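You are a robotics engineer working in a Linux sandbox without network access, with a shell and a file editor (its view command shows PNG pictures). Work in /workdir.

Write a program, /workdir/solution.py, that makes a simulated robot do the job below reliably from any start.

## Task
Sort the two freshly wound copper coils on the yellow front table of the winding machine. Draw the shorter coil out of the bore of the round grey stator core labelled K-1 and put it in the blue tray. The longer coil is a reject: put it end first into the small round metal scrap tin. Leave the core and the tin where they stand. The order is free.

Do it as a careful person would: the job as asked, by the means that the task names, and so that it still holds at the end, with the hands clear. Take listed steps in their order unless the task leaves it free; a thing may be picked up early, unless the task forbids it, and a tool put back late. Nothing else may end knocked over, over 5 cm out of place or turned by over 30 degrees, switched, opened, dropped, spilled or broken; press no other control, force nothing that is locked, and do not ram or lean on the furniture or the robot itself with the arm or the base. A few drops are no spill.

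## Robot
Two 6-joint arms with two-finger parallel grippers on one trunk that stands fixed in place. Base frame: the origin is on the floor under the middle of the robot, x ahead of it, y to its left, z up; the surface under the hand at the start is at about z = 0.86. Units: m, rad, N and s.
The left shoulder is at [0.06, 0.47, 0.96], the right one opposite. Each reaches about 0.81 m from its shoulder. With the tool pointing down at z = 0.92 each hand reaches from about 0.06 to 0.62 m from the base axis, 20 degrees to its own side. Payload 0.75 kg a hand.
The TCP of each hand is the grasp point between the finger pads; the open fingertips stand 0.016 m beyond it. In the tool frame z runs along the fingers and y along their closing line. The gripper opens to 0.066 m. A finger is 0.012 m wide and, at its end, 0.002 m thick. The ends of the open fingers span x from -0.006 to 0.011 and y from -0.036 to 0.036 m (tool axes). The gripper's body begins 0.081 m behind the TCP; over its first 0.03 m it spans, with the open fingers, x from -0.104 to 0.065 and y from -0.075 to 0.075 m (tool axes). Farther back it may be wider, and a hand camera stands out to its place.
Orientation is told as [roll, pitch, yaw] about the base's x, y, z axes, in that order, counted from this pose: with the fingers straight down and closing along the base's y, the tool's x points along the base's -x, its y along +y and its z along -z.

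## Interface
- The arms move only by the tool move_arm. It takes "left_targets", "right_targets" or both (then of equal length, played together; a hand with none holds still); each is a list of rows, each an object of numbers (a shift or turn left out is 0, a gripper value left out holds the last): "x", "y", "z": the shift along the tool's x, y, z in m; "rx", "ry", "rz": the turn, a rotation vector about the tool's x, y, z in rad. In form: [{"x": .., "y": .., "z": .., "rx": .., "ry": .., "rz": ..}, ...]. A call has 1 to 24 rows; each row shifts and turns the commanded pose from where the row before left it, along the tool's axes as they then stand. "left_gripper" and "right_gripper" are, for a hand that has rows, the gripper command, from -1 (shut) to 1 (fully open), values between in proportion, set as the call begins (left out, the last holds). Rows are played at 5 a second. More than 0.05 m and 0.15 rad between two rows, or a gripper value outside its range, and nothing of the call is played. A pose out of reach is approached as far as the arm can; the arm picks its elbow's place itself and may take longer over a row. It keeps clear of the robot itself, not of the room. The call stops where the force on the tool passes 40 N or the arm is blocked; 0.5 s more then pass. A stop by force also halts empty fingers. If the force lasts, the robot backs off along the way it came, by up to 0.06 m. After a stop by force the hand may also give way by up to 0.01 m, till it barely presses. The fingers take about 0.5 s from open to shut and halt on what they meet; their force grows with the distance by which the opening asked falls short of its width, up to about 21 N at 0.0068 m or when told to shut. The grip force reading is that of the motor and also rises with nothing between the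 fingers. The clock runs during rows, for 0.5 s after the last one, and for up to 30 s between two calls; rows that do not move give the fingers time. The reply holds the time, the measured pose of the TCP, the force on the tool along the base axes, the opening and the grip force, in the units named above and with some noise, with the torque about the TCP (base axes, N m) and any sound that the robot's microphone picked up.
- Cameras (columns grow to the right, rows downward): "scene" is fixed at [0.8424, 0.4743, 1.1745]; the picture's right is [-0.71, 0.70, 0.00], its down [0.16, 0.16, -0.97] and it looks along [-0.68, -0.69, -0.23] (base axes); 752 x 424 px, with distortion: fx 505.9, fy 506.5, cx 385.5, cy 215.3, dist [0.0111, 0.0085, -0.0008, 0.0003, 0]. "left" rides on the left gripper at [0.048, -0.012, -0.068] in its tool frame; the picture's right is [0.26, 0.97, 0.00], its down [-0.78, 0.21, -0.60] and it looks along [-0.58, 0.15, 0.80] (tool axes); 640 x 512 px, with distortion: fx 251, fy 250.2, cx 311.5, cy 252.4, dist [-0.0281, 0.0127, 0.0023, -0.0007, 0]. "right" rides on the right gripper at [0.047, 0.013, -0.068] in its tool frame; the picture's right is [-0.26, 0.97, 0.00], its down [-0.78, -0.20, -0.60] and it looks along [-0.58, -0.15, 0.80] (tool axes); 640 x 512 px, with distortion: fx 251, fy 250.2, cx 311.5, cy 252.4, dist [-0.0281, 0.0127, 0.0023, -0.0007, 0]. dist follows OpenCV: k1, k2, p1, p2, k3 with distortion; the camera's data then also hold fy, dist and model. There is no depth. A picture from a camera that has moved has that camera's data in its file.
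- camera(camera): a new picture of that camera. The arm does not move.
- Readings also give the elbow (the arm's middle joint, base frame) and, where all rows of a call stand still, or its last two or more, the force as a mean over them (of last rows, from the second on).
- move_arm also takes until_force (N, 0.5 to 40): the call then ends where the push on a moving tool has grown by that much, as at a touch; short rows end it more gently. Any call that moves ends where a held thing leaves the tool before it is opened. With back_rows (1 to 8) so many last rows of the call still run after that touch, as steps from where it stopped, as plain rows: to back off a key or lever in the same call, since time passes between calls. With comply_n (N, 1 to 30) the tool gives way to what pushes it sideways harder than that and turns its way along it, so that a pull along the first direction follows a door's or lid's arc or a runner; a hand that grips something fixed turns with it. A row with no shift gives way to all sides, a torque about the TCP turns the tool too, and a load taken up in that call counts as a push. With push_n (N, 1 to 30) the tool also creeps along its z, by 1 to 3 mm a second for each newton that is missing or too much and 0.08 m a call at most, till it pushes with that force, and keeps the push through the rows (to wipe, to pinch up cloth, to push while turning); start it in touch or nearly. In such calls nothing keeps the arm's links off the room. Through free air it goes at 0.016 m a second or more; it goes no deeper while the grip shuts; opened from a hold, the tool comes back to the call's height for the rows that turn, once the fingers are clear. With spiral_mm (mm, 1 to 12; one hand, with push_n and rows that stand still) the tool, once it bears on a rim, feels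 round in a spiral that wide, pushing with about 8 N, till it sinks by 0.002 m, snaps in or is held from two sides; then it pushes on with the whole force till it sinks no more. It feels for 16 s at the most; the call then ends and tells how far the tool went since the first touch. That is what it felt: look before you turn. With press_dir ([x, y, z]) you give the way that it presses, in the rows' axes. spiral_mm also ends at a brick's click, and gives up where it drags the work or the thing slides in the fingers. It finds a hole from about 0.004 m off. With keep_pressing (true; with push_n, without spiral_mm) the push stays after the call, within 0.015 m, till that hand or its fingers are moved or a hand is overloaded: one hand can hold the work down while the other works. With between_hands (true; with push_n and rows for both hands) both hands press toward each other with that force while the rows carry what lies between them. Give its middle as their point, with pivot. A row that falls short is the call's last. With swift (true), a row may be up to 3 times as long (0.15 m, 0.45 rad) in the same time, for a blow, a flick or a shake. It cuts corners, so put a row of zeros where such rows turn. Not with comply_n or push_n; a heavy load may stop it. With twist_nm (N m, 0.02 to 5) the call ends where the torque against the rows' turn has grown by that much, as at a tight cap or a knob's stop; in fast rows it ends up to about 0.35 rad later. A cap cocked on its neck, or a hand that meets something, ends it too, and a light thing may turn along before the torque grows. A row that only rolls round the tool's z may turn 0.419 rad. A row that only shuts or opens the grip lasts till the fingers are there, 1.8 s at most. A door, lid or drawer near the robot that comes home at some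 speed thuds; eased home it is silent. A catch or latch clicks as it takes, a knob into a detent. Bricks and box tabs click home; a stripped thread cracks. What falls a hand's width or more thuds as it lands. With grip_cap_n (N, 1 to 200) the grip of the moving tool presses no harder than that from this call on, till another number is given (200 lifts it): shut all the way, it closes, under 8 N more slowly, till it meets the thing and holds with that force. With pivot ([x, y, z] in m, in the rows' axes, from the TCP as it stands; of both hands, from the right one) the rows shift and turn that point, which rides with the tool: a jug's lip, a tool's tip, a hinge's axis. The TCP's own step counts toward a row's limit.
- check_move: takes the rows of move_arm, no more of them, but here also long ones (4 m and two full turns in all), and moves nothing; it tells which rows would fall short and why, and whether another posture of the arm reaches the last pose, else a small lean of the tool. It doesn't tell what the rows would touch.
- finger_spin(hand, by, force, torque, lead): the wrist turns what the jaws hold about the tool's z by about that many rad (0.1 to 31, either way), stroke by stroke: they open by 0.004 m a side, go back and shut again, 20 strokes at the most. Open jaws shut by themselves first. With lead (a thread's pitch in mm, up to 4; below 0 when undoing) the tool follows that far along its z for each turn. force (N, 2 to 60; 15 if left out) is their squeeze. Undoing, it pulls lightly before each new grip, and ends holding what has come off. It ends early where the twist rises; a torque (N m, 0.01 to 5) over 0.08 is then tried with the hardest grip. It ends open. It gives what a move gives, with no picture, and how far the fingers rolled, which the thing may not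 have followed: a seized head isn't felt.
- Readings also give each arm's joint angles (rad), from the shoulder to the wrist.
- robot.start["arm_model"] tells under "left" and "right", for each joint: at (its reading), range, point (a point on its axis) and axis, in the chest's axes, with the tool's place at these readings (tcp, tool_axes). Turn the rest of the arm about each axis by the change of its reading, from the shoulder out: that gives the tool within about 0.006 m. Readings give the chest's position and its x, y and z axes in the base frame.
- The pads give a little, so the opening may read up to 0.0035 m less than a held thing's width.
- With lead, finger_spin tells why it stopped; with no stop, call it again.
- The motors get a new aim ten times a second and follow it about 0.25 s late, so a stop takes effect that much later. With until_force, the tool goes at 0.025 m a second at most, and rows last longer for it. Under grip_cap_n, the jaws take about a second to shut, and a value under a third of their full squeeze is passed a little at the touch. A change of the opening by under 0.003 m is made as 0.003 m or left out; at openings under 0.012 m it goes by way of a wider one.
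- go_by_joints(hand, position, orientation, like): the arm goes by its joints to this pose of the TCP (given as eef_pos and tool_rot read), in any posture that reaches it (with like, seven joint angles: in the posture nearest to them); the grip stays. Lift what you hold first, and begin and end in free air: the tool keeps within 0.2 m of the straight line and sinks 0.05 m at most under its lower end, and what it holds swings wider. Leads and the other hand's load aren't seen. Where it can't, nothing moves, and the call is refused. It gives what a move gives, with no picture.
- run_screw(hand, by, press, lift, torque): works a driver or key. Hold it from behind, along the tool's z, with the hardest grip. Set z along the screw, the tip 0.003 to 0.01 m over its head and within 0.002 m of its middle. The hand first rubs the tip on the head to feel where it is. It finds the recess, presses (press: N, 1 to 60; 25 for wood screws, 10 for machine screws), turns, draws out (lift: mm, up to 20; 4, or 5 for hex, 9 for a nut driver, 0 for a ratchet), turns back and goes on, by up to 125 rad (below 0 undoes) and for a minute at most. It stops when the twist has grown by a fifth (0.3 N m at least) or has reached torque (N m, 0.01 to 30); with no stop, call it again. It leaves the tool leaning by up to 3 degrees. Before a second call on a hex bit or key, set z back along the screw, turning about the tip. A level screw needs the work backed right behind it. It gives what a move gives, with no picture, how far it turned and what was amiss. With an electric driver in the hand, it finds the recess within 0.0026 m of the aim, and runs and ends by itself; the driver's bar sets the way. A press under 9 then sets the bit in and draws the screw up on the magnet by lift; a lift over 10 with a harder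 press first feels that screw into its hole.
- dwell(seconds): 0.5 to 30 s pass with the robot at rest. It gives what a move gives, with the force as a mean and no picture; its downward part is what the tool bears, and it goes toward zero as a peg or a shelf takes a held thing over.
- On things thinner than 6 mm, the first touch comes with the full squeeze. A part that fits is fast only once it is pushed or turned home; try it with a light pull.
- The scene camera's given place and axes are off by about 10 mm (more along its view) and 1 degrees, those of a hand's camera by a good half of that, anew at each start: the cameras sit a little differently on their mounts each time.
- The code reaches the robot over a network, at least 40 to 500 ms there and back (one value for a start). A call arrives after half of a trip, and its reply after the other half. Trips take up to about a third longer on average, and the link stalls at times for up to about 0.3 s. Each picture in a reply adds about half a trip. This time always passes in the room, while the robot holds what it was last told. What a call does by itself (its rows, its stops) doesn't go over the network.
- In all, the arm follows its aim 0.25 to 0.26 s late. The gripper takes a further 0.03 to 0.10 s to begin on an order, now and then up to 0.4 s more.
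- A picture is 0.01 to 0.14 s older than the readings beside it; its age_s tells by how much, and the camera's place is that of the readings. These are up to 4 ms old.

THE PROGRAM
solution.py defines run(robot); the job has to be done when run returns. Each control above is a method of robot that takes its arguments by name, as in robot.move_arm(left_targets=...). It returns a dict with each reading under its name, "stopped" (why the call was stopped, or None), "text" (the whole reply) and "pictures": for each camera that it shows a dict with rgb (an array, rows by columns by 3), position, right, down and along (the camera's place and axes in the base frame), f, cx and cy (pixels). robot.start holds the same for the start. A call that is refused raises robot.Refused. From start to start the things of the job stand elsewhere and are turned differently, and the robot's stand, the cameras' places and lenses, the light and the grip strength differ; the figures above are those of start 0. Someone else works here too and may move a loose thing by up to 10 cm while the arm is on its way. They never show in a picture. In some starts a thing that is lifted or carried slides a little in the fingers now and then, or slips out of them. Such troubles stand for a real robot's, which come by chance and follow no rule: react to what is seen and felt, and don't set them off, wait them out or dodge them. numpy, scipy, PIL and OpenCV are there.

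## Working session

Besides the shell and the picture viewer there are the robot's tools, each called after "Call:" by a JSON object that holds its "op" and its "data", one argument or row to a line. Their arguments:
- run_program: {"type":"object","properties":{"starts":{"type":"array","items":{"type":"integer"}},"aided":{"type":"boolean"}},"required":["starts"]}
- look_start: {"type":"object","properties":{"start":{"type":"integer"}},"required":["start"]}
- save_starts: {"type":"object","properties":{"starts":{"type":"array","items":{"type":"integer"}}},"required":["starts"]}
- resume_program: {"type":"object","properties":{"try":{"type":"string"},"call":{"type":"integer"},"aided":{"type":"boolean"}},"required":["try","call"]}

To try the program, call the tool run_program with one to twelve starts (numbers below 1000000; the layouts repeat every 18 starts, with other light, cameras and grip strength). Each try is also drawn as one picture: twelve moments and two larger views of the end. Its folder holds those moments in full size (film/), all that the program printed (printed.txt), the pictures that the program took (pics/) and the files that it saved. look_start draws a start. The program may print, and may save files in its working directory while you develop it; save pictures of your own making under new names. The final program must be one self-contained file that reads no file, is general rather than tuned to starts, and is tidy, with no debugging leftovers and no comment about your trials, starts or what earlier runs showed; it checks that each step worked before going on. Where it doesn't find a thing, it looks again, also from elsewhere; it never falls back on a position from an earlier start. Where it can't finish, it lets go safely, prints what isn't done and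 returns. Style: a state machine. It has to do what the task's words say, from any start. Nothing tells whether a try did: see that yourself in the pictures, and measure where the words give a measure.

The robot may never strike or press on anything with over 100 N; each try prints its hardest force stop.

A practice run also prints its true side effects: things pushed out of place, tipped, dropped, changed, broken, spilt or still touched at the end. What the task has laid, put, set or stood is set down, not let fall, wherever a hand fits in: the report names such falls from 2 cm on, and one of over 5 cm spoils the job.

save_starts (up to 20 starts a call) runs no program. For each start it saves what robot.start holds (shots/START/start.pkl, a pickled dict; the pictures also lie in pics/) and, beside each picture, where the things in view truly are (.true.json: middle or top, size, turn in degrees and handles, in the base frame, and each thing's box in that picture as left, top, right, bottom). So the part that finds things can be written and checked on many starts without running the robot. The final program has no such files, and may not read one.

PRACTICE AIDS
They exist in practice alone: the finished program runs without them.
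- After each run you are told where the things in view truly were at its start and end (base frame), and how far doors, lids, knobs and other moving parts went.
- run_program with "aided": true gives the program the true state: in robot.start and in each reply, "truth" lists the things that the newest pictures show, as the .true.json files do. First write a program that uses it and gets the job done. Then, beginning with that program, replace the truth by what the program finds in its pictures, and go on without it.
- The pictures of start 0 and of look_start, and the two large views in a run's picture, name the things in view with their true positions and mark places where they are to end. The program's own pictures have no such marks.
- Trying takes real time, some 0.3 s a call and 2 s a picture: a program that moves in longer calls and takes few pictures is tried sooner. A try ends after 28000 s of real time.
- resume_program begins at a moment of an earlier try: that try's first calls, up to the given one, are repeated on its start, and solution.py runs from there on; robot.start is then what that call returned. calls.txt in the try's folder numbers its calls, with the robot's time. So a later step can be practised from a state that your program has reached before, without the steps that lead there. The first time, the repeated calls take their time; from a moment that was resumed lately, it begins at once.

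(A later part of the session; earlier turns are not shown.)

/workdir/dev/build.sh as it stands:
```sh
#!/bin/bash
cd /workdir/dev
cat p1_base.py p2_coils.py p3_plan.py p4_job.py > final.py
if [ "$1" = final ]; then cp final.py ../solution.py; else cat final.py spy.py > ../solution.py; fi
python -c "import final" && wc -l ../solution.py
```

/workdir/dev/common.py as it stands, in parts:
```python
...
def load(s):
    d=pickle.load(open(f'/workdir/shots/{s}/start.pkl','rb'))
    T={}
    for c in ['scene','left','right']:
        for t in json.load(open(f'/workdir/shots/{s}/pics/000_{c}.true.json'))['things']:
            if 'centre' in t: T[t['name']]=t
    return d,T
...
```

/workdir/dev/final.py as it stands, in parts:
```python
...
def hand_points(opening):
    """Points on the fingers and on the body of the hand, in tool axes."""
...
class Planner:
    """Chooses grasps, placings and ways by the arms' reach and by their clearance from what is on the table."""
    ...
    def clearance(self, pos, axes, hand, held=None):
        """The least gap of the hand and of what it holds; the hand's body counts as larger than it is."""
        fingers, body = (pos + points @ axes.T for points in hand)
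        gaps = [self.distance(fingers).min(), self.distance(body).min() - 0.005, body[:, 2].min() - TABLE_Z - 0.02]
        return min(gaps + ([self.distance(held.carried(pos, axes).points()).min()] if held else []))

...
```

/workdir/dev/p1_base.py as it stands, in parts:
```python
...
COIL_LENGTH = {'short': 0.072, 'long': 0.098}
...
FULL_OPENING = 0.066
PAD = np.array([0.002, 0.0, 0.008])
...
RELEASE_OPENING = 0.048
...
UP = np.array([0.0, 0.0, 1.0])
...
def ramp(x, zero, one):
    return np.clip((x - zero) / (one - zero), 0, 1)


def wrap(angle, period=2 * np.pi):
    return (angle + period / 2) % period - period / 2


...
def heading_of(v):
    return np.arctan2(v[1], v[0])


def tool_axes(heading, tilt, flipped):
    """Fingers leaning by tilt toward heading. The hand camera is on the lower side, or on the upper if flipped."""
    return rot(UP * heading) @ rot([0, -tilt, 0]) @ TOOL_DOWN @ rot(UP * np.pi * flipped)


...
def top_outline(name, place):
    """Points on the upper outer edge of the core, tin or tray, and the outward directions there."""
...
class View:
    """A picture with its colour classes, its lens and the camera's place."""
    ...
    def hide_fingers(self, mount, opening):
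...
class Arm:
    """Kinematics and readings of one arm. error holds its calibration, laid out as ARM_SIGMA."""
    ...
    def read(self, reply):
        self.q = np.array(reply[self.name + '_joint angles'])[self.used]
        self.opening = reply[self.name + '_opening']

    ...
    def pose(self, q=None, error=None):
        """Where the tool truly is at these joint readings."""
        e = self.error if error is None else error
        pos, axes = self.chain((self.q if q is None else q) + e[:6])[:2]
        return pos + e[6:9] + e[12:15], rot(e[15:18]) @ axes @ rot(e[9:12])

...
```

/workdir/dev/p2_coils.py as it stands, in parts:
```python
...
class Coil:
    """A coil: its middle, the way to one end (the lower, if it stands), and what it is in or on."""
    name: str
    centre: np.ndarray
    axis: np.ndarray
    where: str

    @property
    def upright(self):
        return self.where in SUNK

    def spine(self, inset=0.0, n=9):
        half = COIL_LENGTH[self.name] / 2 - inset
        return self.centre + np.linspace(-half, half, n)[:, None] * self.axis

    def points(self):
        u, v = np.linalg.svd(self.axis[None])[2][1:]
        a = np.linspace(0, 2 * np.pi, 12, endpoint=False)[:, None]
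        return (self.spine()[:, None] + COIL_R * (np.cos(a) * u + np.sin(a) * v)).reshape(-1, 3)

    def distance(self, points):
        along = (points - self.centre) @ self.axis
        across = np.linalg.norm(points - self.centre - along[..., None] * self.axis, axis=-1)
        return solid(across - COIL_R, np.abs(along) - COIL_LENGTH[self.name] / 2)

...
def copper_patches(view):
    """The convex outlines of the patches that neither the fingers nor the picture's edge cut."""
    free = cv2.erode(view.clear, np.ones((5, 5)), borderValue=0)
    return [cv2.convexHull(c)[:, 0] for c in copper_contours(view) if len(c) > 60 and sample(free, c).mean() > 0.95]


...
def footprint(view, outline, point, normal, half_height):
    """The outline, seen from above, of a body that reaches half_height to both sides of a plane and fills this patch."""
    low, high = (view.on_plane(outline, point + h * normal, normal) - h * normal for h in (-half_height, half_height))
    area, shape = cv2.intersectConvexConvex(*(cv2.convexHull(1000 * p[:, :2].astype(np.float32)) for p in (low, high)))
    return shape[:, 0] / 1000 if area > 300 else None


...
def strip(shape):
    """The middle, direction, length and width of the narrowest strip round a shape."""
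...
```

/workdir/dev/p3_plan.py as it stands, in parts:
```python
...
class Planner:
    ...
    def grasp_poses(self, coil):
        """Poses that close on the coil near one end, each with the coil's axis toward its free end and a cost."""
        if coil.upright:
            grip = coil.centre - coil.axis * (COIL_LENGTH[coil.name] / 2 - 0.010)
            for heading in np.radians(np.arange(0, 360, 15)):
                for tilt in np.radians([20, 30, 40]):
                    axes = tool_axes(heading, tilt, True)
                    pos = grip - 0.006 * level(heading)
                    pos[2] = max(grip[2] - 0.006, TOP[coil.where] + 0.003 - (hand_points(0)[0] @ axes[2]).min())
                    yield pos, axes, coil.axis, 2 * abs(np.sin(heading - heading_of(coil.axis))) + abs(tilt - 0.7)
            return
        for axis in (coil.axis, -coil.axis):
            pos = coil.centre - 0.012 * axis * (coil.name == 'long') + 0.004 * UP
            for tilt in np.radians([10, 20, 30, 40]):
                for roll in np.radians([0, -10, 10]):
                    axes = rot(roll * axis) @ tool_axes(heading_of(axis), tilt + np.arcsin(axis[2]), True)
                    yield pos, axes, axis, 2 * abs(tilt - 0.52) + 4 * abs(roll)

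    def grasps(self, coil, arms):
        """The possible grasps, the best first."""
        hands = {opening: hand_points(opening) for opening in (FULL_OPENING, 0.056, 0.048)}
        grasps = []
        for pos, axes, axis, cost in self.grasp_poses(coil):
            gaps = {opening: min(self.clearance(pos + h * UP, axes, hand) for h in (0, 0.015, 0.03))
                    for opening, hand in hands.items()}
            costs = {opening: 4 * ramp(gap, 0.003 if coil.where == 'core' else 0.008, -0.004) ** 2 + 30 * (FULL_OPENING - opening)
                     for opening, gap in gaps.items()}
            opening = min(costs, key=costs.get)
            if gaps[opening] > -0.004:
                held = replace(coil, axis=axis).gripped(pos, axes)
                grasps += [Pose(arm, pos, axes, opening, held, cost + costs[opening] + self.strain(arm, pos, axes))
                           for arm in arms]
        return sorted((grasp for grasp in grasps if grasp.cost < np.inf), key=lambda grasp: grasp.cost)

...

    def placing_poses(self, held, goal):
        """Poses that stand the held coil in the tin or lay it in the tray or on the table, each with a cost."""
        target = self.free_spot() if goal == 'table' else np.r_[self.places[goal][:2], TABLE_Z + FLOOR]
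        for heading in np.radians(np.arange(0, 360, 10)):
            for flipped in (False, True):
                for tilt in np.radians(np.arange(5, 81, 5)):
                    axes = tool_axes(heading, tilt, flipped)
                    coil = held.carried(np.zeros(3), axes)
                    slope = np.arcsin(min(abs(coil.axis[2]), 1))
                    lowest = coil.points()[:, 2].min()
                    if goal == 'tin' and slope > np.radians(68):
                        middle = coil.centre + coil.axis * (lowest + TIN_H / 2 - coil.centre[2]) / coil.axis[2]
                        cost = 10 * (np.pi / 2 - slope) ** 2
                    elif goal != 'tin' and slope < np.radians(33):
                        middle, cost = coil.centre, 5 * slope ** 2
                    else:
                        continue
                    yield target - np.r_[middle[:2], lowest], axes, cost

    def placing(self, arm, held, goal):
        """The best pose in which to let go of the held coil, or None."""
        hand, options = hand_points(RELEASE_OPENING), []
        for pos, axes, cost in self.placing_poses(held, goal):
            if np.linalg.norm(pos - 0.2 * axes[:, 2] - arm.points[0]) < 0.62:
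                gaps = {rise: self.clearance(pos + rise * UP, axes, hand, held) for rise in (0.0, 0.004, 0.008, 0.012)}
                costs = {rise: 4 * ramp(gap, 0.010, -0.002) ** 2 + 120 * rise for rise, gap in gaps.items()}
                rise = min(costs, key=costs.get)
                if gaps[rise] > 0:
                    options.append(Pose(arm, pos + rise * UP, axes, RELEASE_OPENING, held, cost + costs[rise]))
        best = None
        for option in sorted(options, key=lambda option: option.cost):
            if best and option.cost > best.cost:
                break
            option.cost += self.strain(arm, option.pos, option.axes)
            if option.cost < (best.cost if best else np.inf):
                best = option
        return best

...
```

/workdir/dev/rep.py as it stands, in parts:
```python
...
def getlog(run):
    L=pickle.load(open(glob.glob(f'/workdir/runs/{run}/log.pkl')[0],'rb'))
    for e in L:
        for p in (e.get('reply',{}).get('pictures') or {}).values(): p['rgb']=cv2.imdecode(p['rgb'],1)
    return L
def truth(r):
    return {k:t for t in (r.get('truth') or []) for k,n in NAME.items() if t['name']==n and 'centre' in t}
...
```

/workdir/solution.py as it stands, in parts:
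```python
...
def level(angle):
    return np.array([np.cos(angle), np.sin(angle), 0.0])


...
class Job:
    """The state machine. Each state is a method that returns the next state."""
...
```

View /workdir/pics/m.png

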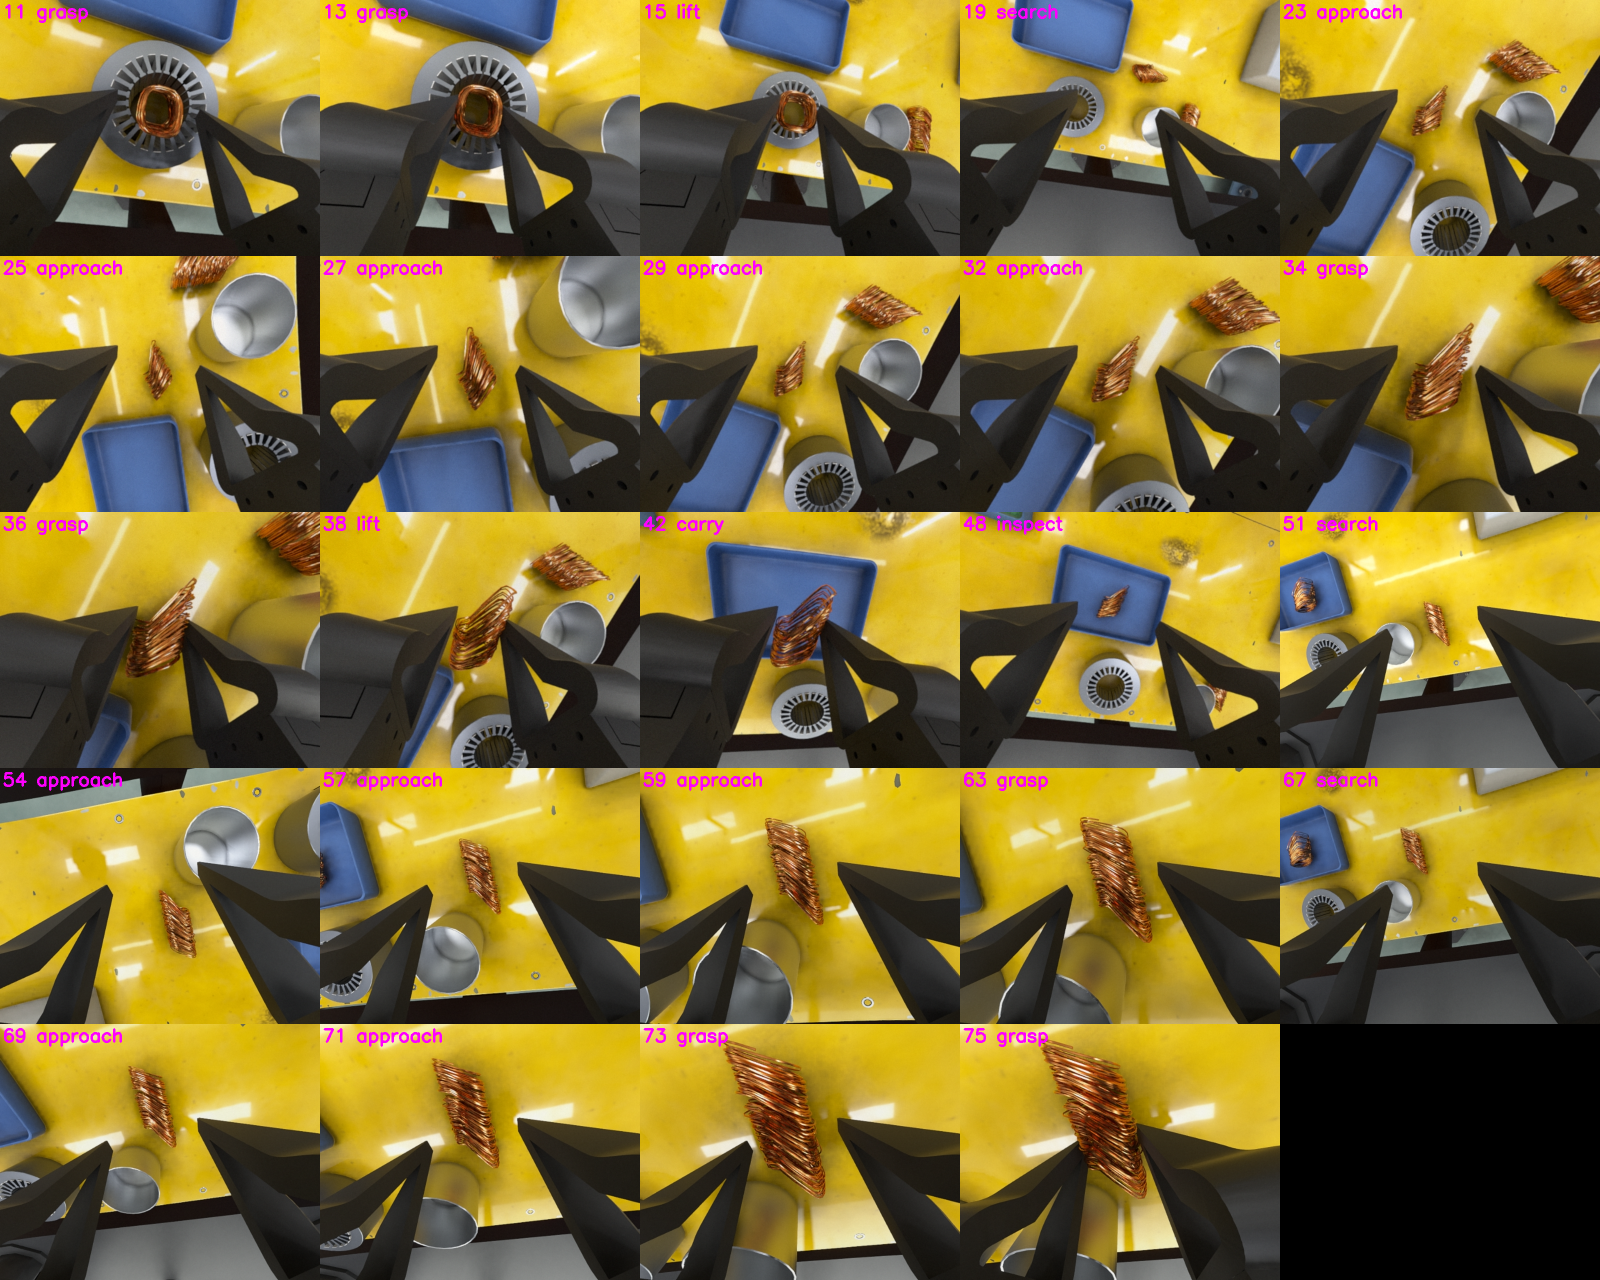

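```bash
cd /workdir/dev && python - <<'E'
from rep import *
np.set_printoptions(precision=0,suppress=True)
L=getlog('010_start20');A=Arm('right',L[0]['reply'])
for i in (60,62,72):
    e=L[i];A.read(e['reply']);A.error=e['error']['right'];p,R=A.pose();pl=e['places']
    P=Planner(pl,[],np.array([.52,-.23,.935]));f,b=hand_points(.066)
    df,db=P.distance(p+f@R.T),P.distance(p+b@R.T)
    print(i,'plan',e['plan'][1]*1e3,'cost %.1f'%e['plan'][4],'gap fingers %.1f'%(df.min()*1e3),f[df.argmin()]*1e3,'body %.1f'%(db.min()*1e3),b[db.argmin()]*1e3,'plan gap %.1f'%(1e3*P.clearance(e['plan'][1],e['plan'][2],(f,b))))
    rim=top_outline('tin',pl['tin'])[0][::4]
    if i==62: print(((rim-p)@R*1e3).T)
E
cat hand.py | head -40
```

```text
60 plan [ 437. -105.  882.] cost 4.4 gap fingers 0.9 [-19. -54. -32.] body 28.2 [-79. -25. -98.] plan gap -0.7
62 plan [ 437. -105.  882.] cost 4.4 gap fingers -0.8 [-19. -54. -32.] body 27.1 [-79. -25. -98.] plan gap -0.7
[[-18. -21. -27. -37. -48. -60. -71. -80. -85. -87. -84. -77. -68. -57. -45. -34. -25. -19.]
 [-53. -67. -79. -87. -92. -91. -86. -77. -65. -51. -37. -26. -17. -13. -13. -18. -27. -39.]
 [-33. -34. -37. -42. -49. -56. -63. -69. -73. -74. -73. -70. -64. -58. -51. -44. -38. -34.]]
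72 plan [ 436. -104.  882.] cost 4.0 gap fingers 1.4 [-22. -57. -41.] body 40.2 [-22. -75. -81.] plan gap 2.8
from common import *
from vis import *
from scipy.optimize import least_squares
ims=[]
def box(x,y,z):
    P=np.array([[a,b,c] for a in x for b in y for c in z]);return [(P[i],P[j]) for i in range(8) for j in range(i) if bin(i^j).count('1')==1]
E=box((-0.022,0.03),(-0.065,0.065),(-0.115,-0.081))+box((-0.104,-0.05),(-0.025,0.025),(-0.135,-0.088))+box((0.035,0.062),(-0.027,0.001),(-0.082,-0.055))
F=[]
for s in (-1,1):
    secs=[(0.016,-0.002,0.008,0.002),(-0.008,-0.010,0.013,0.012),(-0.04,-0.018,0.02,0.026),(-0.081,-0.02,0.022,0.03)]
    for (z,a,b,t),(z2,a2,b2,t2) in zip(secs,secs[1:]):
        for x,x2 in ((a,a2),(b,b2)):
            for y,y2 in ((0,0),(t,t2)): F.append((np.array([x,s*(0.033+y),z]),np.array([x2,s*(0.033+y2),z2])))
_,ME,NOM=pickle.load(open('fing2.pkl','rb'))
TP=pickle.load(open('tp.pkl','rb'))
for s,h in ((1,'left'),(2,'right'),(14,'left'),(13,'left')):
    d,T=load(s);v=View(d['pictures']['scene']);R=toolR(d[h+'_tool_rot']);p=np.array(d[h+'_eef_pos'])
    c=v.project(p+R@[0,0,-0.06]).astype(int);S=4
    big=cv2.resize(np.pad(v.rgb,((120,120),(120,120),(0,0)))[c[1]:c[1]+220,c[0]+10:c[0]+230],None,fx=S,fy=S,interpolation=cv2.INTER_CUBIC)
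    big=(255*(big/255)**0.6).astype(np.uint8)
    for L,col in ((E,(255,0,0)),(F,(0,255,0))):
      for a,b in L:
        q=(v.project(np.array([p+R@a,p+R@b]))-c+[110,120]+.5)*S
        cv2.line(big,tuple(q[0].astype(int).tolist()),tuple(q[1].astype(int).tolist()),col,1)
    ims.append(big)
montage(ims,'../pics/z.png',2,0.8)
from truepose import *
ims=[]
for s,i in ((1,7),(1,9),(2,8),(2,-1),(2,15),(3,-3)):
    L=pickle.load(open(f'../runs/003_start{s}/log.pkl','rb'));d,T=load(s);h,r,c=L[i]
    m,q=calibrate_mount(View(d['pictures'][h]),*NOM[h],d[h+'_opening'])
    v=View(c['pictures'][h]);Rt=v.rot@NOM[h][1].T;pt=v.pos-Rt@NOM[h][0];v.pos=pt+Rt@m;mask_fingers(v,m,NOM[h][1],r[h+'_opening'])
    v.pos,v.rot,n,e=truepose(v,T)
    c=np.array(T['tall copper coil' if h=='right' else 'short copper coil']['centre']);z=c[2] if h=='right' else 0.915
    g=np.arange(-0.06,0.06,0.0003);X=np.stack(np.broadcast_arrays(c[0]-g[:,None],c[1]-g[None],z),-1)
    px=v.project(X).astype(np.float32);im=cv2.remap(v.rgb,px,None,cv2.INTER_CUBIC)
    for k in range(-5,6):
        u=int(200+k*33.33);im[u,::4]=0;im[::4,u]=0
    print(h,np.round(v.pos-c,3));ims.append(im)
montage(ims,'../pics/z2.png',3)
```

```bash
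cd /workdir/dev && python - <<'E'
import os
from rep import *
np.set_printoptions(precision=0)
out={}
for run in sorted(os.listdir('../runs')):
    if not os.path.exists(f'../runs/{run}/log.pkl') or run[:3]<'007': continue
    L=getlog(run);op={'left':.066,'right':.066};T={}
    for i,e in enumerate(L):
        r=e.get('reply',{});T.update(truth(r))
        if e['call']=='move_arm' and r: op={h:r[h+'_opening'] for h in op}
        for h,seen,pos,axes,places,coils in e.get('seen',[]):
            if e.get('held') or e.get('name')!='short' or 'short' not in seen or coils['short']['where']!='core': continue
            v=View(r['pictures'][h]);v.hide_fingers(L[1]['mount'][h],op[h]);v.pos,v.axes=pos,axes
            for o in copper_patches(v):
                f=footprint(v,o,UP*.912,UP,.003)
                if f is None: continue
                f=f-places['core'][:2];m,al,l,w=strip(f)
                if np.linalg.norm(m)<0.02 and w>0.025:
                    key=(e['stack'][0][:3],'moved' if T['short']['yaw']!=-90 else '')
                    out.setdefault(key,[]).append(np.degrees(wrap(heading_of(al)-np.radians(T['short']['yaw']+90),np.pi)))
for k,v in out.items(): print(k,np.sort(v))
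E
cat t_plan.py
```

```text
('sea', '') [-18.  -7.  -5.  -4.  -2.  -1.   0.   1.   1.   3.   4.   4.   4.   4.   5.   6.   8.   9.  11.  11.  13.  14.  16.]
('app', '') [-3. -3. -3. -3. -3. -2. -0.  0.  0.  0.  1.  1.  1.  1.  1.  1.  2.  2.  2.  2.  2.  2.  3.  3.  3.  3.  3.  3.  3.  3.  4.  4.  4.  4.  4.  5.  6.  6.  6.  6.  6.  7.  7.  8.  9.  9.  9.  9.  9. 10. 10. 10. 10. 10.
 11. 11.]
('gra', '') [-4. -2. -1. -1.  2.  2.  3.  3.  4.  4.  5.  6.  6.  6.  6.  7.  8.  8.  8.  9.  9. 10. 10. 11. 11. 11. 12. 16.]
('sea', 'moved') [-12.  -9.  -9.   2.]
('app', 'moved') [-13. -11.  -9.  -8.  -4.  -4.  -4.  -3.  -3.  -1.  -1.   1.   2.   2.   3.   5.   9.]
('gra', 'moved') [-15.   5.  88.]
import sys,time
from common import load
exec(''.join(open(f).read() for f in ('p1_base.py','p2_coils.py','p3_plan.py')))
np.set_printoptions(precision=3,suppress=True,linewidth=200)
NAME={'core':'bare stator core','tin':'scrap tin','tray':'coil tray'}
def desc(p):
    if p is None: return 'NONE'
    z=p.axes[:,2];q=p.arm.reach(p.pos,p.axes)
    return '%s h%4.0f t%2.0f f%d r%3.0f z%.3f o%.3f c%.1f q%s'%(p.arm.name[0],np.degrees(heading_of(z)),np.degrees(np.arccos(-z[2])),p.axes[2,0]>0,np.degrees(np.arcsin(p.axes[2,1])),p.pos[2],p.opening,p.cost,np.round(q[2:],1))
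for s in range(18):
    d,T=load(s);arms={h:Arm(h,d) for h in ('left','right')}
    places={n:np.r_[T[NAME[n]]['centre'][:2],np.radians(T[NAME[n]]['yaw'])] for n in NAME}
    C={'short':Coil('short',np.array(T['short copper coil']['centre']),np.array([.259,0,-.966]),'core'),'long':Coil('long',np.array(T['tall copper coil']['centre']),np.array([1.,0,0]),'table')}
    for n in C:
        t=time.time()
        P=Planner(places,[c for m,c in C.items() if m!=n],np.r_[places['core'][:2],0]+PANEL)
        g=P.grasp(C[n],arms.values(),GOAL[n]);t=time.time()-t
        p=P.placing(g.arm,g.held,GOAL[n]) if g else None
        w=None
        if p:
            g.arm.q=g.arm.reach(g.pos+HOVER*UP,g.axes);w=P.way(g.arm,p.pos+HOVER*UP,p.axes,g.held)
        print(s,n[0],'%.0fs'%t,desc(g),'|',desc(p),'gap %.3f'%P.clearance(p.pos,p.axes,hand_points(p.opening),p.held) if p else '',w and (len(w),round(max(g.arm.pose(q)[0][2] for q in w),3)))
```

```bash
cd /workdir/dev && python - <<'E'
def sub(path,a,b):
    s=open(path).read()
    assert s.count(a)==1,(path,a,s.count(a))
    open(path,'w').write(s.replace(a,b))
sub('p3_plan.py','''            for heading in np.radians(np.arange(0, 360, 15)):
                for tilt in np.radians([20, 30, 40]):
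                    axes = tool_axes(heading, tilt, True)
''','''            for skew in np.radians(np.arange(0, 360, 15)):
                for tilt in np.radians([20, 30, 40]):
                    heading = heading_of(coil.axis) + skew
                    axes = tool_axes(heading, tilt, True)
''')
sub('p3_plan.py',"2 * abs(np.sin(heading - heading_of(coil.axis))) + abs(tilt - 0.7)","min(8 * abs(np.sin(skew)), 4) + abs(tilt - 0.7)")
sub('p3_plan.py','''            costs = {opening: 4 * ramp(gap, 0.003 if coil.where == 'core' else 0.008, -0.004) ** 2 + 30 * (FULL_OPENING - opening)
                     for opening, gap in gaps.items()}
''','''            ample = 0.003 if coil.where == 'core' else 0.010
            costs = {opening: 3 * ramp(gap, ample, 0) ** 2 + 12 * ramp(gap, 0.002, -0.004) + 30 * (FULL_OPENING - opening)
                     for opening, gap in gaps.items()}
''')
sub('p3_plan.py','''    def placing_poses(self, held, goal):
        """Poses that stand the held coil in the tin or lay it in the tray or on the table, each with a cost."""
        target =''','''    def placing_poses(self, held, goal):
        """Poses that stand the held coil in the tin or lay it in the tray or on the table, each with a cost."""
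        target =''')
sub('p3_plan.py','''                    elif goal != 'tin' and slope < np.radians(33):
''','''                    elif goal != 'tin' and (slope < np.radians(33) or held.by_its_tip):
''')
sub('p3_plan.py','''        """The best pose in which to let go of the held coil, or None."""
        hand, options = hand_points(RELEASE_OPENING), []
        for pos, axes, cost in self.placing_poses(held, goal):
''','''        """The best pose in which to let go of the held coil, or None. One that hangs by its tip is turned least."""
        hand, options, now = hand_points(RELEASE_OPENING), [], arm.pose()[1]
        for pos, axes, cost in self.placing_poses(held, goal):
            if held.by_its_tip:
                cost = 8 * np.linalg.norm(axes[2] - now[2]) + np.linalg.norm(axes - now)
''')
sub('p2_coils.py','''    def spine(self''','''    @property
    def by_its_tip(self):
        """For a held coil: whether it has slid so far that the pads only have its very end."""
        return abs((PAD - self.centre) @ self.axis) > COIL_LENGTH[self.name] / 2 - 0.006

    def spine(self''')
E
./build.sh; python t_plan.py | cut -c1-170; python - <<'E'
import os
from rep import *
for run in sorted(os.listdir('../runs')):
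    if not os.path.exists(f'../runs/{run}/log.pkl') or run[:3]<'007': continue
    L=pickle.load(open(f'../runs/{run}/log.pkl','rb'));v=[]
    for e in L:
        c=e.get('after')
        if c and c['name']=='short':
            x=round(abs((PAD-c['centre'])@c['axis'])*1e3)
            if x not in v: v.append(x)
    print(run[1:3]+run[9:],v,end='; ')
E
```

```text
1291 ../solution.py
0 s 4s l h   0 t40 f1 r  0 z0.917 o0.066 c3.3 q[ 1.4 -0.8  1.  -1.6] | l h -70 t50 f0 r  0 z0.902 o0.048 c1.8 q[ 1.5  1.1  0.6 -1.5] gap 0.011 (31, np.float64(1.037))
0 l 4s r h   0 t40 f1 r  0 z0.880 o0.048 c4.7 q[ 2.2 -1.1  0.6 -1.3] | r h   0 t40 f0 r  0 z0.927 o0.048 c2.1 q[ 1.9 -0.8  0.8  1.5] gap 0.007 (31, np.float64(1.002))
1 s 3s l h   0 t40 f1 r  0 z0.917 o0.066 c3.3 q[ 1.7 -0.8  0.9 -1.5] | l h -70 t50 f0 r  0 z0.902 o0.048 c1.8 q[ 1.6  1.2  0.6 -1.6] gap 0.011 (31, np.float64(1.037))
1 l 3s r h   0 t30 f1 r  0 z0.880 o0.066 c3.7 q[ 2.  -0.7  0.7 -1.7] | r h   0 t50 f0 r  0 z0.927 o0.048 c2.2 q[ 1.4 -1.   0.8  1.5] gap 0.006 (31, np.float64(1.002))
2 s 4s l h   0 t40 f1 r  0 z0.917 o0.066 c3.3 q[ 1.9 -0.9  0.9 -1.5] | l h -70 t50 f0 r  0 z0.902 o0.048 c1.8 q[ 1.7  1.2  0.7 -1.7] gap 0.011 (30, np.float64(1.037))
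2 l 3s r h   0 t30 f1 r  0 z0.880 o0.066 c3.8 q[ 1.8 -0.6  0.8 -1.7] | r h   0 t50 f0 r  0 z0.927 o0.048 c2.2 q[ 1.5 -1.   1.   1.7] gap 0.006 (32, np.float64(1.002))
3 s 5s l h   0 t40 f1 r  0 z0.917 o0.066 c3.3 q[ 1.8 -0.8  1.  -1.4] | l h -70 t50 f0 r  0 z0.902 o0.048 c1.8 q[ 1.9  1.3  0.5 -1.7] gap 0.011 (32, np.float64(1.037))
3 l 4s r h   0 t30 f1 r  0 z0.880 o0.066 c3.7 q[ 2.1 -0.7  0.7 -1.6] | r h   0 t50 f0 r  0 z0.927 o0.048 c2.2 q[ 1.8 -1.1  1.   1.9] gap 0.006 (32, np.float64(1.002))
4 s 4s l h   0 t40 f1 r  0 z0.917 o0.066 c3.3 q[ 1.7 -0.8  0.9 -1.5] | l h -70 t50 f0 r  0 z0.902 o0.048 c1.8 q[ 1.6  1.1  0.6 -1.6] gap 0.011 (31, np.float64(1.037))
4 l 3s r h   0 t30 f1 r  0 z0.880 o0.066 c3.7 q[ 2.  -0.7  0.7 -1.7] | r h   0 t50 f0 r  0 z0.927 o0.048 c2.2 q[ 1.5 -1.   0.7  1.5] gap 0.006 (31, np.float64(1.002))
5 s 5s l h   0 t40 f1 r  0 z0.917 o0.066 c3.3 q[ 1.8 -0.8  1.  -1.4] | l h -70 t50 f0 r  0 z0.902 o0.048 c1.8 q[ 1.8  1.3  0.5 -1.7] gap 0.011 (32, np.float64(1.037))
5 l 5s r h   0 t30 f1 r  0 z0.880 o0.066 c3.7 q[ 2.1 -0.7  0.7 -1.6] | r h   0 t50 f0 r  0 z0.927 o0.048 c2.2 q[ 1.8 -1.   1.1  2. ] gap 0.006 (33, np.float64(1.002))
6 s 2s l h   0 t40 f1 r  0 z0.917 o0.066 c3.3 q[ 1.8 -0.8  0.8 -1.6] | l h -70 t50 f0 r  0 z0.902 o0.048 c1.8 q[ 1.5  1.1  0.8 -1.7] gap 0.011 (30, np.float64(1.037))
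6 l 3s r h   0 t30 f1 r  0 z0.880 o0.066 c3.7 q[ 1.7 -0.6  0.8 -1.9] | r h  10 t50 f0 r  0 z0.927 o0.048 c2.2 q[ 1.4 -1.   0.8  1.5] gap 0.006 (30, np.float64(1.002))
7 s 3s l h   0 t40 f1 r  0 z0.917 o0.066 c3.3 q[ 1.3 -0.8  1.  -1.7] | l h -70 t50 f0 r  0 z0.902 o0.048 c1.8 q[ 1.4  1.   0.7 -1.4] gap 0.011 (31, np.float64(1.037))
7 l 3s r h   0 t30 f1 r  0 z0.880 o0.066 c3.7 q[ 2.  -0.6  0.6 -1.9] | r h   0 t50 f0 r  0 z0.927 o0.048 c2.2 q[ 1.6 -1.   0.7  1.5] gap 0.006 (31, np.float64(1.002))
8 s 2s l h   0 t40 f1 r  0 z0.917 o0.066 c3.3 q[ 1.6 -0.8  0.9 -1.6] | l h -70 t50 f0 r  0 z0.902 o0.048 c1.8 q[ 1.3  1.   0.7 -1.4] gap 0.016 (30, np.float64(1.037))
8 l 3s r h   0 t30 f1 r  0 z0.880 o0.066 c3.7 q[ 1.9 -0.6  0.7 -1.9] | r h   0 t50 f0 r  0 z0.927 o0.048 c2.2 q[ 1.3 -1.   0.7  1.4] gap 0.006 (31, np.float64(1.002))
9 s 4s l h   0 t40 f1 r  0 z0.917 o0.066 c3.3 q[ 1.7 -0.8  0.9 -1.5] | l h -70 t50 f0 r  0 z0.902 o0.048 c1.8 q[ 1.8  1.2  0.7 -1.8] gap 0.011 (31, np.float64(1.037))
9 l 2s r h   0 t30 f1 r  0 z0.880 o0.066 c3.7 q[ 2.  -0.7  0.7 -1.7] | r h  70 t50 f0 r  0 z0.927 o0.048 c2.2 q[ 1.3  0.8  0.5 -1.1] gap 0.006 (27, np.float64(1.015))
10 s 3s l h   0 t40 f1 r  0 z0.917 o0.066 c3.3 q[ 1.4 -0.8  1.  -1.6] | l h -70 t50 f0 r  0 z0.902 o0.048 c1.8 q[ 1.5  1.1  0.6 -1.5] gap 0.011 (31, np.float64(1.037))
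10 l 4s r h   0 t30 f1 r  0 z0.880 o0.066 c3.7 q[ 2.2 -0.7  0.6 -1.8] | r h   0 t50 f0 r  0 z0.927 o0.048 c2.2 q[ 1.9 -1.1  0.9  1.9] gap 0.006 (32, np.float64(1.002))
11 s 3s l h   0 t40 f1 r  0 z0.917 o0.066 c3.3 q[ 1.7 -0.8  0.9 -1.5] | l h -90 t50 f0 r  0 z0.902 o0.048 c1.8 q[ 1.3  1.   1.  -1.7] gap 0.014 (28, np.float64(1.037))
11 l 4s r h   0 t30 f1 r  0 z0.880 o0.066 c3.7 q[ 2.  -0.7  0.7 -1.7] | r h   0 t50 f0 r  0 z0.927 o0.048 c2.2 q[ 1.7 -1.   1.   1.8] gap 0.006 (32, np.float64(1.002))
12 s 5s l h   0 t40 f1 r  0 z0.917 o0.066 c3.3 q[ 1.8 -0.8  1.  -1.4] | l h -70 t50 f0 r  0 z0.902 o0.048 c1.8 q[ 1.9  1.3  0.5 -1.7] gap 0.011 (32, np.float64(1.037))
12 l 4s r h   0 t30 f1 r  0 z0.880 o0.066 c3.7 q[ 2.1 -0.7  0.7 -1.6] | r h   0 t50 f0 r  0 z0.927 o0.048 c2.2 q[ 1.8 -1.1  1.   1.9] gap 0.006 (32, np.float64(1.002))
13 s 3s l h   0 t40 f1 r  0 z0.917 o0.066 c3.3 q[ 1.7 -0.8  0.9 -1.5] | l h -70 t50 f0 r  0 z0.902 o0.048 c1.8 q[ 1.7  1.2  0.6 -1.6] gap 0.013 (31, np.float64(1.037))
13 l 3s r h   0 t30 f1 r  0 z0.880 o0.066 c3.7 q[ 2.  -0.7  0.7 -1.7] | r h   0 t50 f0 r  0 z0.927 o0.048 c2.2 q[ 1.3 -1.   0.8  1.5] gap 0.006 (31, np.float64(1.002))
14 s 3s l h   0 t40 f1 r  0 z0.917 o0.066 c3.3 q[ 1.7 -0.8  0.9 -1.5] | l h -70 t50 f0 r  0 z0.902 o0.048 c1.8 q[ 1.6  1.1  0.6 -1.6] gap 0.011 (31, np.float64(1.037))
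14 l 3s r h   0 t30 f1 r  0 z0.880 o0.066 c3.7 q[ 2.  -0.7  0.7 -1.7] | r h   0 t50 f0 r  0 z0.927 o0.048 c2.2 q[ 1.7 -1.1  0.8  1.7] gap 0.006 (31, np.float64(1.002))
15 s 4s l h   0 t40 f1 r  0 z0.917 o0.066 c3.3 q[ 1.9 -0.9  0.9 -1.5] | l h -70 t50 f0 r  0 z0.902 o0.048 c1.8 q[ 1.7  1.2  0.7 -1.7] gap 0.011 (30, np.float64(1.037))
15 l 4s r h   0 t30 f1 r  0 z0.880 o0.066 c3.7 q[ 1.8 -0.6  0.8 -1.7] | r h   0 t50 f0 r  0 z0.927 o0.048 c2.2 q[ 1.6 -1.   0.8  1.6] gap 0.006 (31, np.float64(1.002))
16 s 4s l h   0 t40 f1 r  0 z0.917 o0.066 c3.3 q[ 1.4 -0.8  1.  -1.6] | l h -70 t50 f0 r  0 z0.902 o0.048 c1.8 q[ 1.5  1.1  0.6 -1.5] gap 0.011 (31, np.float64(1.037))
16 l 4s r h   0 t30 f1 r  0 z0.880 o0.066 c3.7 q[ 2.2 -0.7  0.6 -1.8] | r h   0 t50 f0 r  0 z0.927 o0.048 c2.2 q[ 1.9 -1.2  0.5  1.6] gap 0.006 (32, np.float64(1.002))
17 s 5s l h   0 t40 f1 r  0 z0.917 o0.066 c3.3 q[ 1.8 -0.8  1.  -1.4] | l h -70 t50 f0 r  0 z0.902 o0.048 c1.8 q[ 1.9  1.3  0.5 -1.7] gap 0.011 (32, np.float64(1.037))
17 l 3s r h   0 t30 f1 r  0 z0.880 o0.066 c3.7 q[ 2.1 -0.7  0.7 -1.6] | r h   0 t50 f0 r  0 z0.927 o0.048 c2.2 q[ 1.5 -1.   0.9  1.6] gap 0.006 (31, np.float64(1.002))
074 [22]; 075 [22]; 076 [21, 22]; 077 [21, 24]; 078 [21]; 079 [23]; 081 [21]; 0810 [21]; 0811 [21]; 0812 [22]; 0813 [22]; 0814 [41, 8]; 0815 [21]; 087 [21, 24]; 0914 [22]; 0916 [22]; 0917 [23]; 094 [22]; 096 [22]; 097 [22]; 1018 [24]; 1019 [21]; 1020 [37, 3]; 1021 [22]; 1022 [23]; 1023 [20]; 1024 [21]; 1025 [20]; 
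```

```bash
cd /workdir/dev && cat > fault2.py <<'E'

# ---- development only: take the short coil by its very tip
_grasp=Job.grasp
def grasp(self):
    if self.name=='short' and self.tries['short']==1:
        self.plan.pos=self.plan.pos+0.013*UP-0.002*level(0)
        self.plan.held=replace(self.plan.held,centre=self.plan.held.centre-(0.013*UP)@self.plan.axes)
    return _grasp(self)
Job.grasp=grasp
_choose=Job.choose
def choose(self):
    self.tries['long']=99
    return _choose(self)
Job.choose=choose
E
./build.sh && cat fault2.py >> ../solution.py
```

```text
1291 ../solution.py
```

Call:
{"op": "run_program", "data": {
  "starts": [19,24],
  "aided": true
}}

```text
start 19: the program ran to its end; ended at 67 s after 26 calls; force stops 0; side effects: none; picture: runs/011_start19/film.png
truly, at the start (base frame, m): short copper coil middle [0.367, 0.07, 0.892], turned -90.0 degrees; coil tray top [0.52, 0.1, 0.863], turned -92.0 degrees; tall copper coil middle [0.39, -0.179, 0.876], turned -90.0 degrees; scrap tin middle [0.524, -0.098, 0.887], turned -151.0 degrees; bare stator core middle [0.37, 0.07, 0.88], turned -90.0 degrees; coil tray middle [0.52, 0.1, 0.874], turned -90.0 degrees; start button middle [0.562, -0.335, 0.925], slid to -0.0 (shut 0.0, open 0.005); station dial middle [0.622, -0.332, 0.926], turned to 0.0 degrees (shut 0.0, open 150.0)
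truly, at the end (base frame, m): short copper coil middle [0.522, 0.032, 0.882], turned 102.0 degrees; coil tray top [0.52, 0.1, 0.863], turned -92.0 degrees; tall copper coil middle [0.39, -0.179, 0.876], turned -90.0 degrees; scrap tin middle [0.524, -0.098, 0.887], turned -151.0 degrees; bare stator core middle [0.37, 0.07, 0.88], turned -90.0 degrees; coil tray middle [0.52, 0.1, 0.874], turned -90.0 degrees; air valve middle [0.294, -0.44, 0.675], turned to 90.0 degrees (shut 0.0, open 90.0); sponge middle [0.63, 0.3, 0.876]
truly, parts that move: start button slides from 0 (shut) to 5 (open) mm: -0 at the start, -0 to -0 on the way, -0 at the end; station dial turns from 0 (shut) to 150 (open) degrees: 0 at the start, 0 to 0 on the way, 0 at the end; turns dial turns from 0 (shut) to 120 (open) degrees: 60 at the start, 60 to 60 on the way, 60 at the end; air valve turns from 0 (shut) to 90 (open) degrees: 90 at the start, 90 to 90 on the way, 90 at the end
Not done: the long coil is not in the tin.

start 24: the program ran to its end; ended at 66 s after 24 calls; force stops 0; side effects: none; picture: runs/011_start24/film.png
truly, at the start (base frame, m): short copper coil middle [0.417, 0.12, 0.892], turned -90.0 degrees; coil tray top [0.572, 0.17, 0.863], turned -91.0 degrees; tall copper coil middle [0.44, -0.129, 0.876], turned -90.0 degrees; scrap tin middle [0.424, -0.007, 0.887], turned -94.0 degrees; bare stator core middle [0.42, 0.12, 0.88], turned -90.0 degrees; coil tray middle [0.572, 0.17, 0.874], turned -89.0 degrees; start button middle [0.612, -0.285, 0.925], slid to -0.0 (shut 0.0, open 0.005)
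truly, at the end (base frame, m): short copper coil middle [0.549, 0.167, 0.882], turned -88.0 degrees; coil tray top [0.572, 0.17, 0.863], turned -91.0 degrees; tall copper coil middle [0.44, -0.129, 0.876], turned -90.0 degrees; scrap tin middle [0.424, -0.007, 0.887], turned -94.0 degrees; bare stator core middle [0.42, 0.12, 0.88], turned -90.0 degrees; index button middle [0.612, -0.36, 0.925], slid to -0.0 (shut 0.0, open 0.005); start button middle [0.612, -0.285, 0.925], slid to -0.0 (shut 0.0, open 0.005); reset button middle [0.612, -0.435, 0.925], slid to -0.0 (shut 0.0, open 0.005); air valve middle [0.344, -0.39, 0.675], turned to 90.0 degrees (shut 0.0, open 90.0); coil tray middle [0.572, 0.17, 0.874], turned -89.0 degrees
truly, parts that move: start button slides from 0 (shut) to 5 (open) mm: -0 at the start, -0 to -0 on the way, -0 at the end; index button slides from 0 (shut) to 5 (open) mm: -0 at the start, -0 to -0 on the way, -0 at the end; reset button slides from 0 (shut) to 5 (open) mm: -0 at the start, -0 to -0 on the way, -0 at the end; air valve turns from 0 (shut) to 90 (open) degrees: 90 at the start, 90 to 90 on the way, 90 at the end
Not done: the long coil is not in the tin.
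```

```bash
cd /workdir/dev && cat build.sh && ./build.sh && wc -l ../solution.py && python rep.py 011_start19 | tail -60
```

```text
#!/bin/bash
cd /workdir/dev
cat p1_base.py p2_coils.py p3_plan.py p4_job.py > final.py
if [ "$1" = final ]; then cp final.py ../solution.py; else cat final.py spy.py > ../solution.py; fi
python -c "import final" && wc -l ../solution.py
1291 ../solution.py
1291 ../solution.py
0  r   SEE core[-17.8   8.8] tin[-18.9  17.5] long:table[-12.3  14.6   2. ]4/0
0  l   SEE core[-9.5 -1.4] tray[-12.8  -7.1] short:core[-11.   -1.   -1.9]-5/-73
1 search/look_from/travel r 16 p [ 251.7 -229.7 1108.4] F [ 7.6 12.   9.2] o 66.0  
2 search/look_from/travel r 15 p [ 238.5 -322.  1082.4] F [ 3.2 10.2  8.2] o 66.0  
3 search/look_from/travel l 16 p [ 327.3   82.  1068.7] F [-0.7  2.1  3.3] o 66.0  
4 search/look_from/travel l 16 p [ 379.8   62.5 1048.2] F [-3.   4.1  1.4] o 66.0  
5 search/look_from/look l   SEE core[-8.9 -3.8] tin[-10.8  -4.1] tray[-10.7  -5. ] short:core[-10.3  -3.9  -1.9]1/-74
6 approach/close_in/travel l 4 p [343.9  66.1 987.8] F [  7.  -19.    0.3] o 66.0  
7 approach/look/picture l   SEE core[-6.3 -4.6] tin[-9.2 -5.3] short:core[-6.9 -4.5 -2.2]-1/-76
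8 approach/close_in/straight l 5 p [347.6  66.7 952.2] F [-1.9 -2.2  6.7] o 66.0  
9 approach/look/picture l   SEE core[-6.5 -4.9] tin[-9.2 -5.3] short:core[-7.2 -4.8 -2.2]-1/-76
10 grasp/grasp/straight l 5 p [346.1  67.1 930. ] F [-1.1  1.7  4.9] o 66.0   c [-13.4   1.7  38.4] ang -25 -90.0 15
11 grasp/grasp/look l   SEE core[-6.1 -5. ] short:core[-6.7 -4.8 -2.3]-3/-76
12 grasp/grasp/grip l 4 p [346.   66.3 929.2] F [-0.1  1.2  4.8] o 31.8   c [-12.6  -0.   38. ] ang -25 -92.0 15
14 lift/straight/follow l 10 p [338.4  67.  998.6] F [  1.3  -0.1 -10.3] o 31.8   c [-12.4   0.7  37.3] ang -25 -92.0 15
15 lift/look/picture l   SEE core[-6.1 -4.9] tin[-9.2 -5.3] tray[-8.  -6.4] held [-14.5   0.   39.3] -26
16 carry/close_in/travel l 7 p [ 498.    93.7 1017.5] F [-13.1  15.3  -2.7] o 31.8   c [-12.1  -3.5  37.5] ang -25 -90.0 15
17 carry/look_for_goal/look l   SEE core[-6.5 -5. ] tin[-8.6 -6.4] tray[-5.6 -7.3] held [-14.5   0.   39.3] -26
18 set_down/straight/follow l 12 p [500.   93.8 940.8] F [ 1.7 -2.5  6.2] o 31.8   c [-13.   -2.2  37. ] ang -26 -90.0 14
19 set_down/let_go/grip l 4 p [499.5  94.1 938.3] F [ 0.9 -1.6  3.8] o 48.0  
20 set_down/let_go/rise l 6 p [499.2  92.2 990.7] F [ 0.8  0.5 -8.1] o 48.0  
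21 set_down/let_go/grip l 4 p [499.4  92.3 992.8] F [-0.2  0.  -7.6] o 66.0  
22 inspect/look_at/look_from l 3 p [ 475.    91.7 1017.7] F [-0.4  1.2 -8. ] o 66.0  
23 inspect/look_at/look_from l   SEE core[-6.5 -4.9] tin[-8.9 -6.1] tray[-5.8 -7.3]
24 search/look_at/look_from l 5 p [ 473.7   19.7 1020.5] F [-16.6  25.3  -9.4] o 66.0  
25 search/look_at/look_from l   SEE core[-5.7 -5.2] tin[-8.6 -8. ] tray[-5.4 -8.3] short:tray[ -9.  -10.7  -1. ]12/0
26 finish/park/follow l 17 p [ 238.8  323.  1082.4] F [ 5.5 -8.7  7.8] o 66.0  
```

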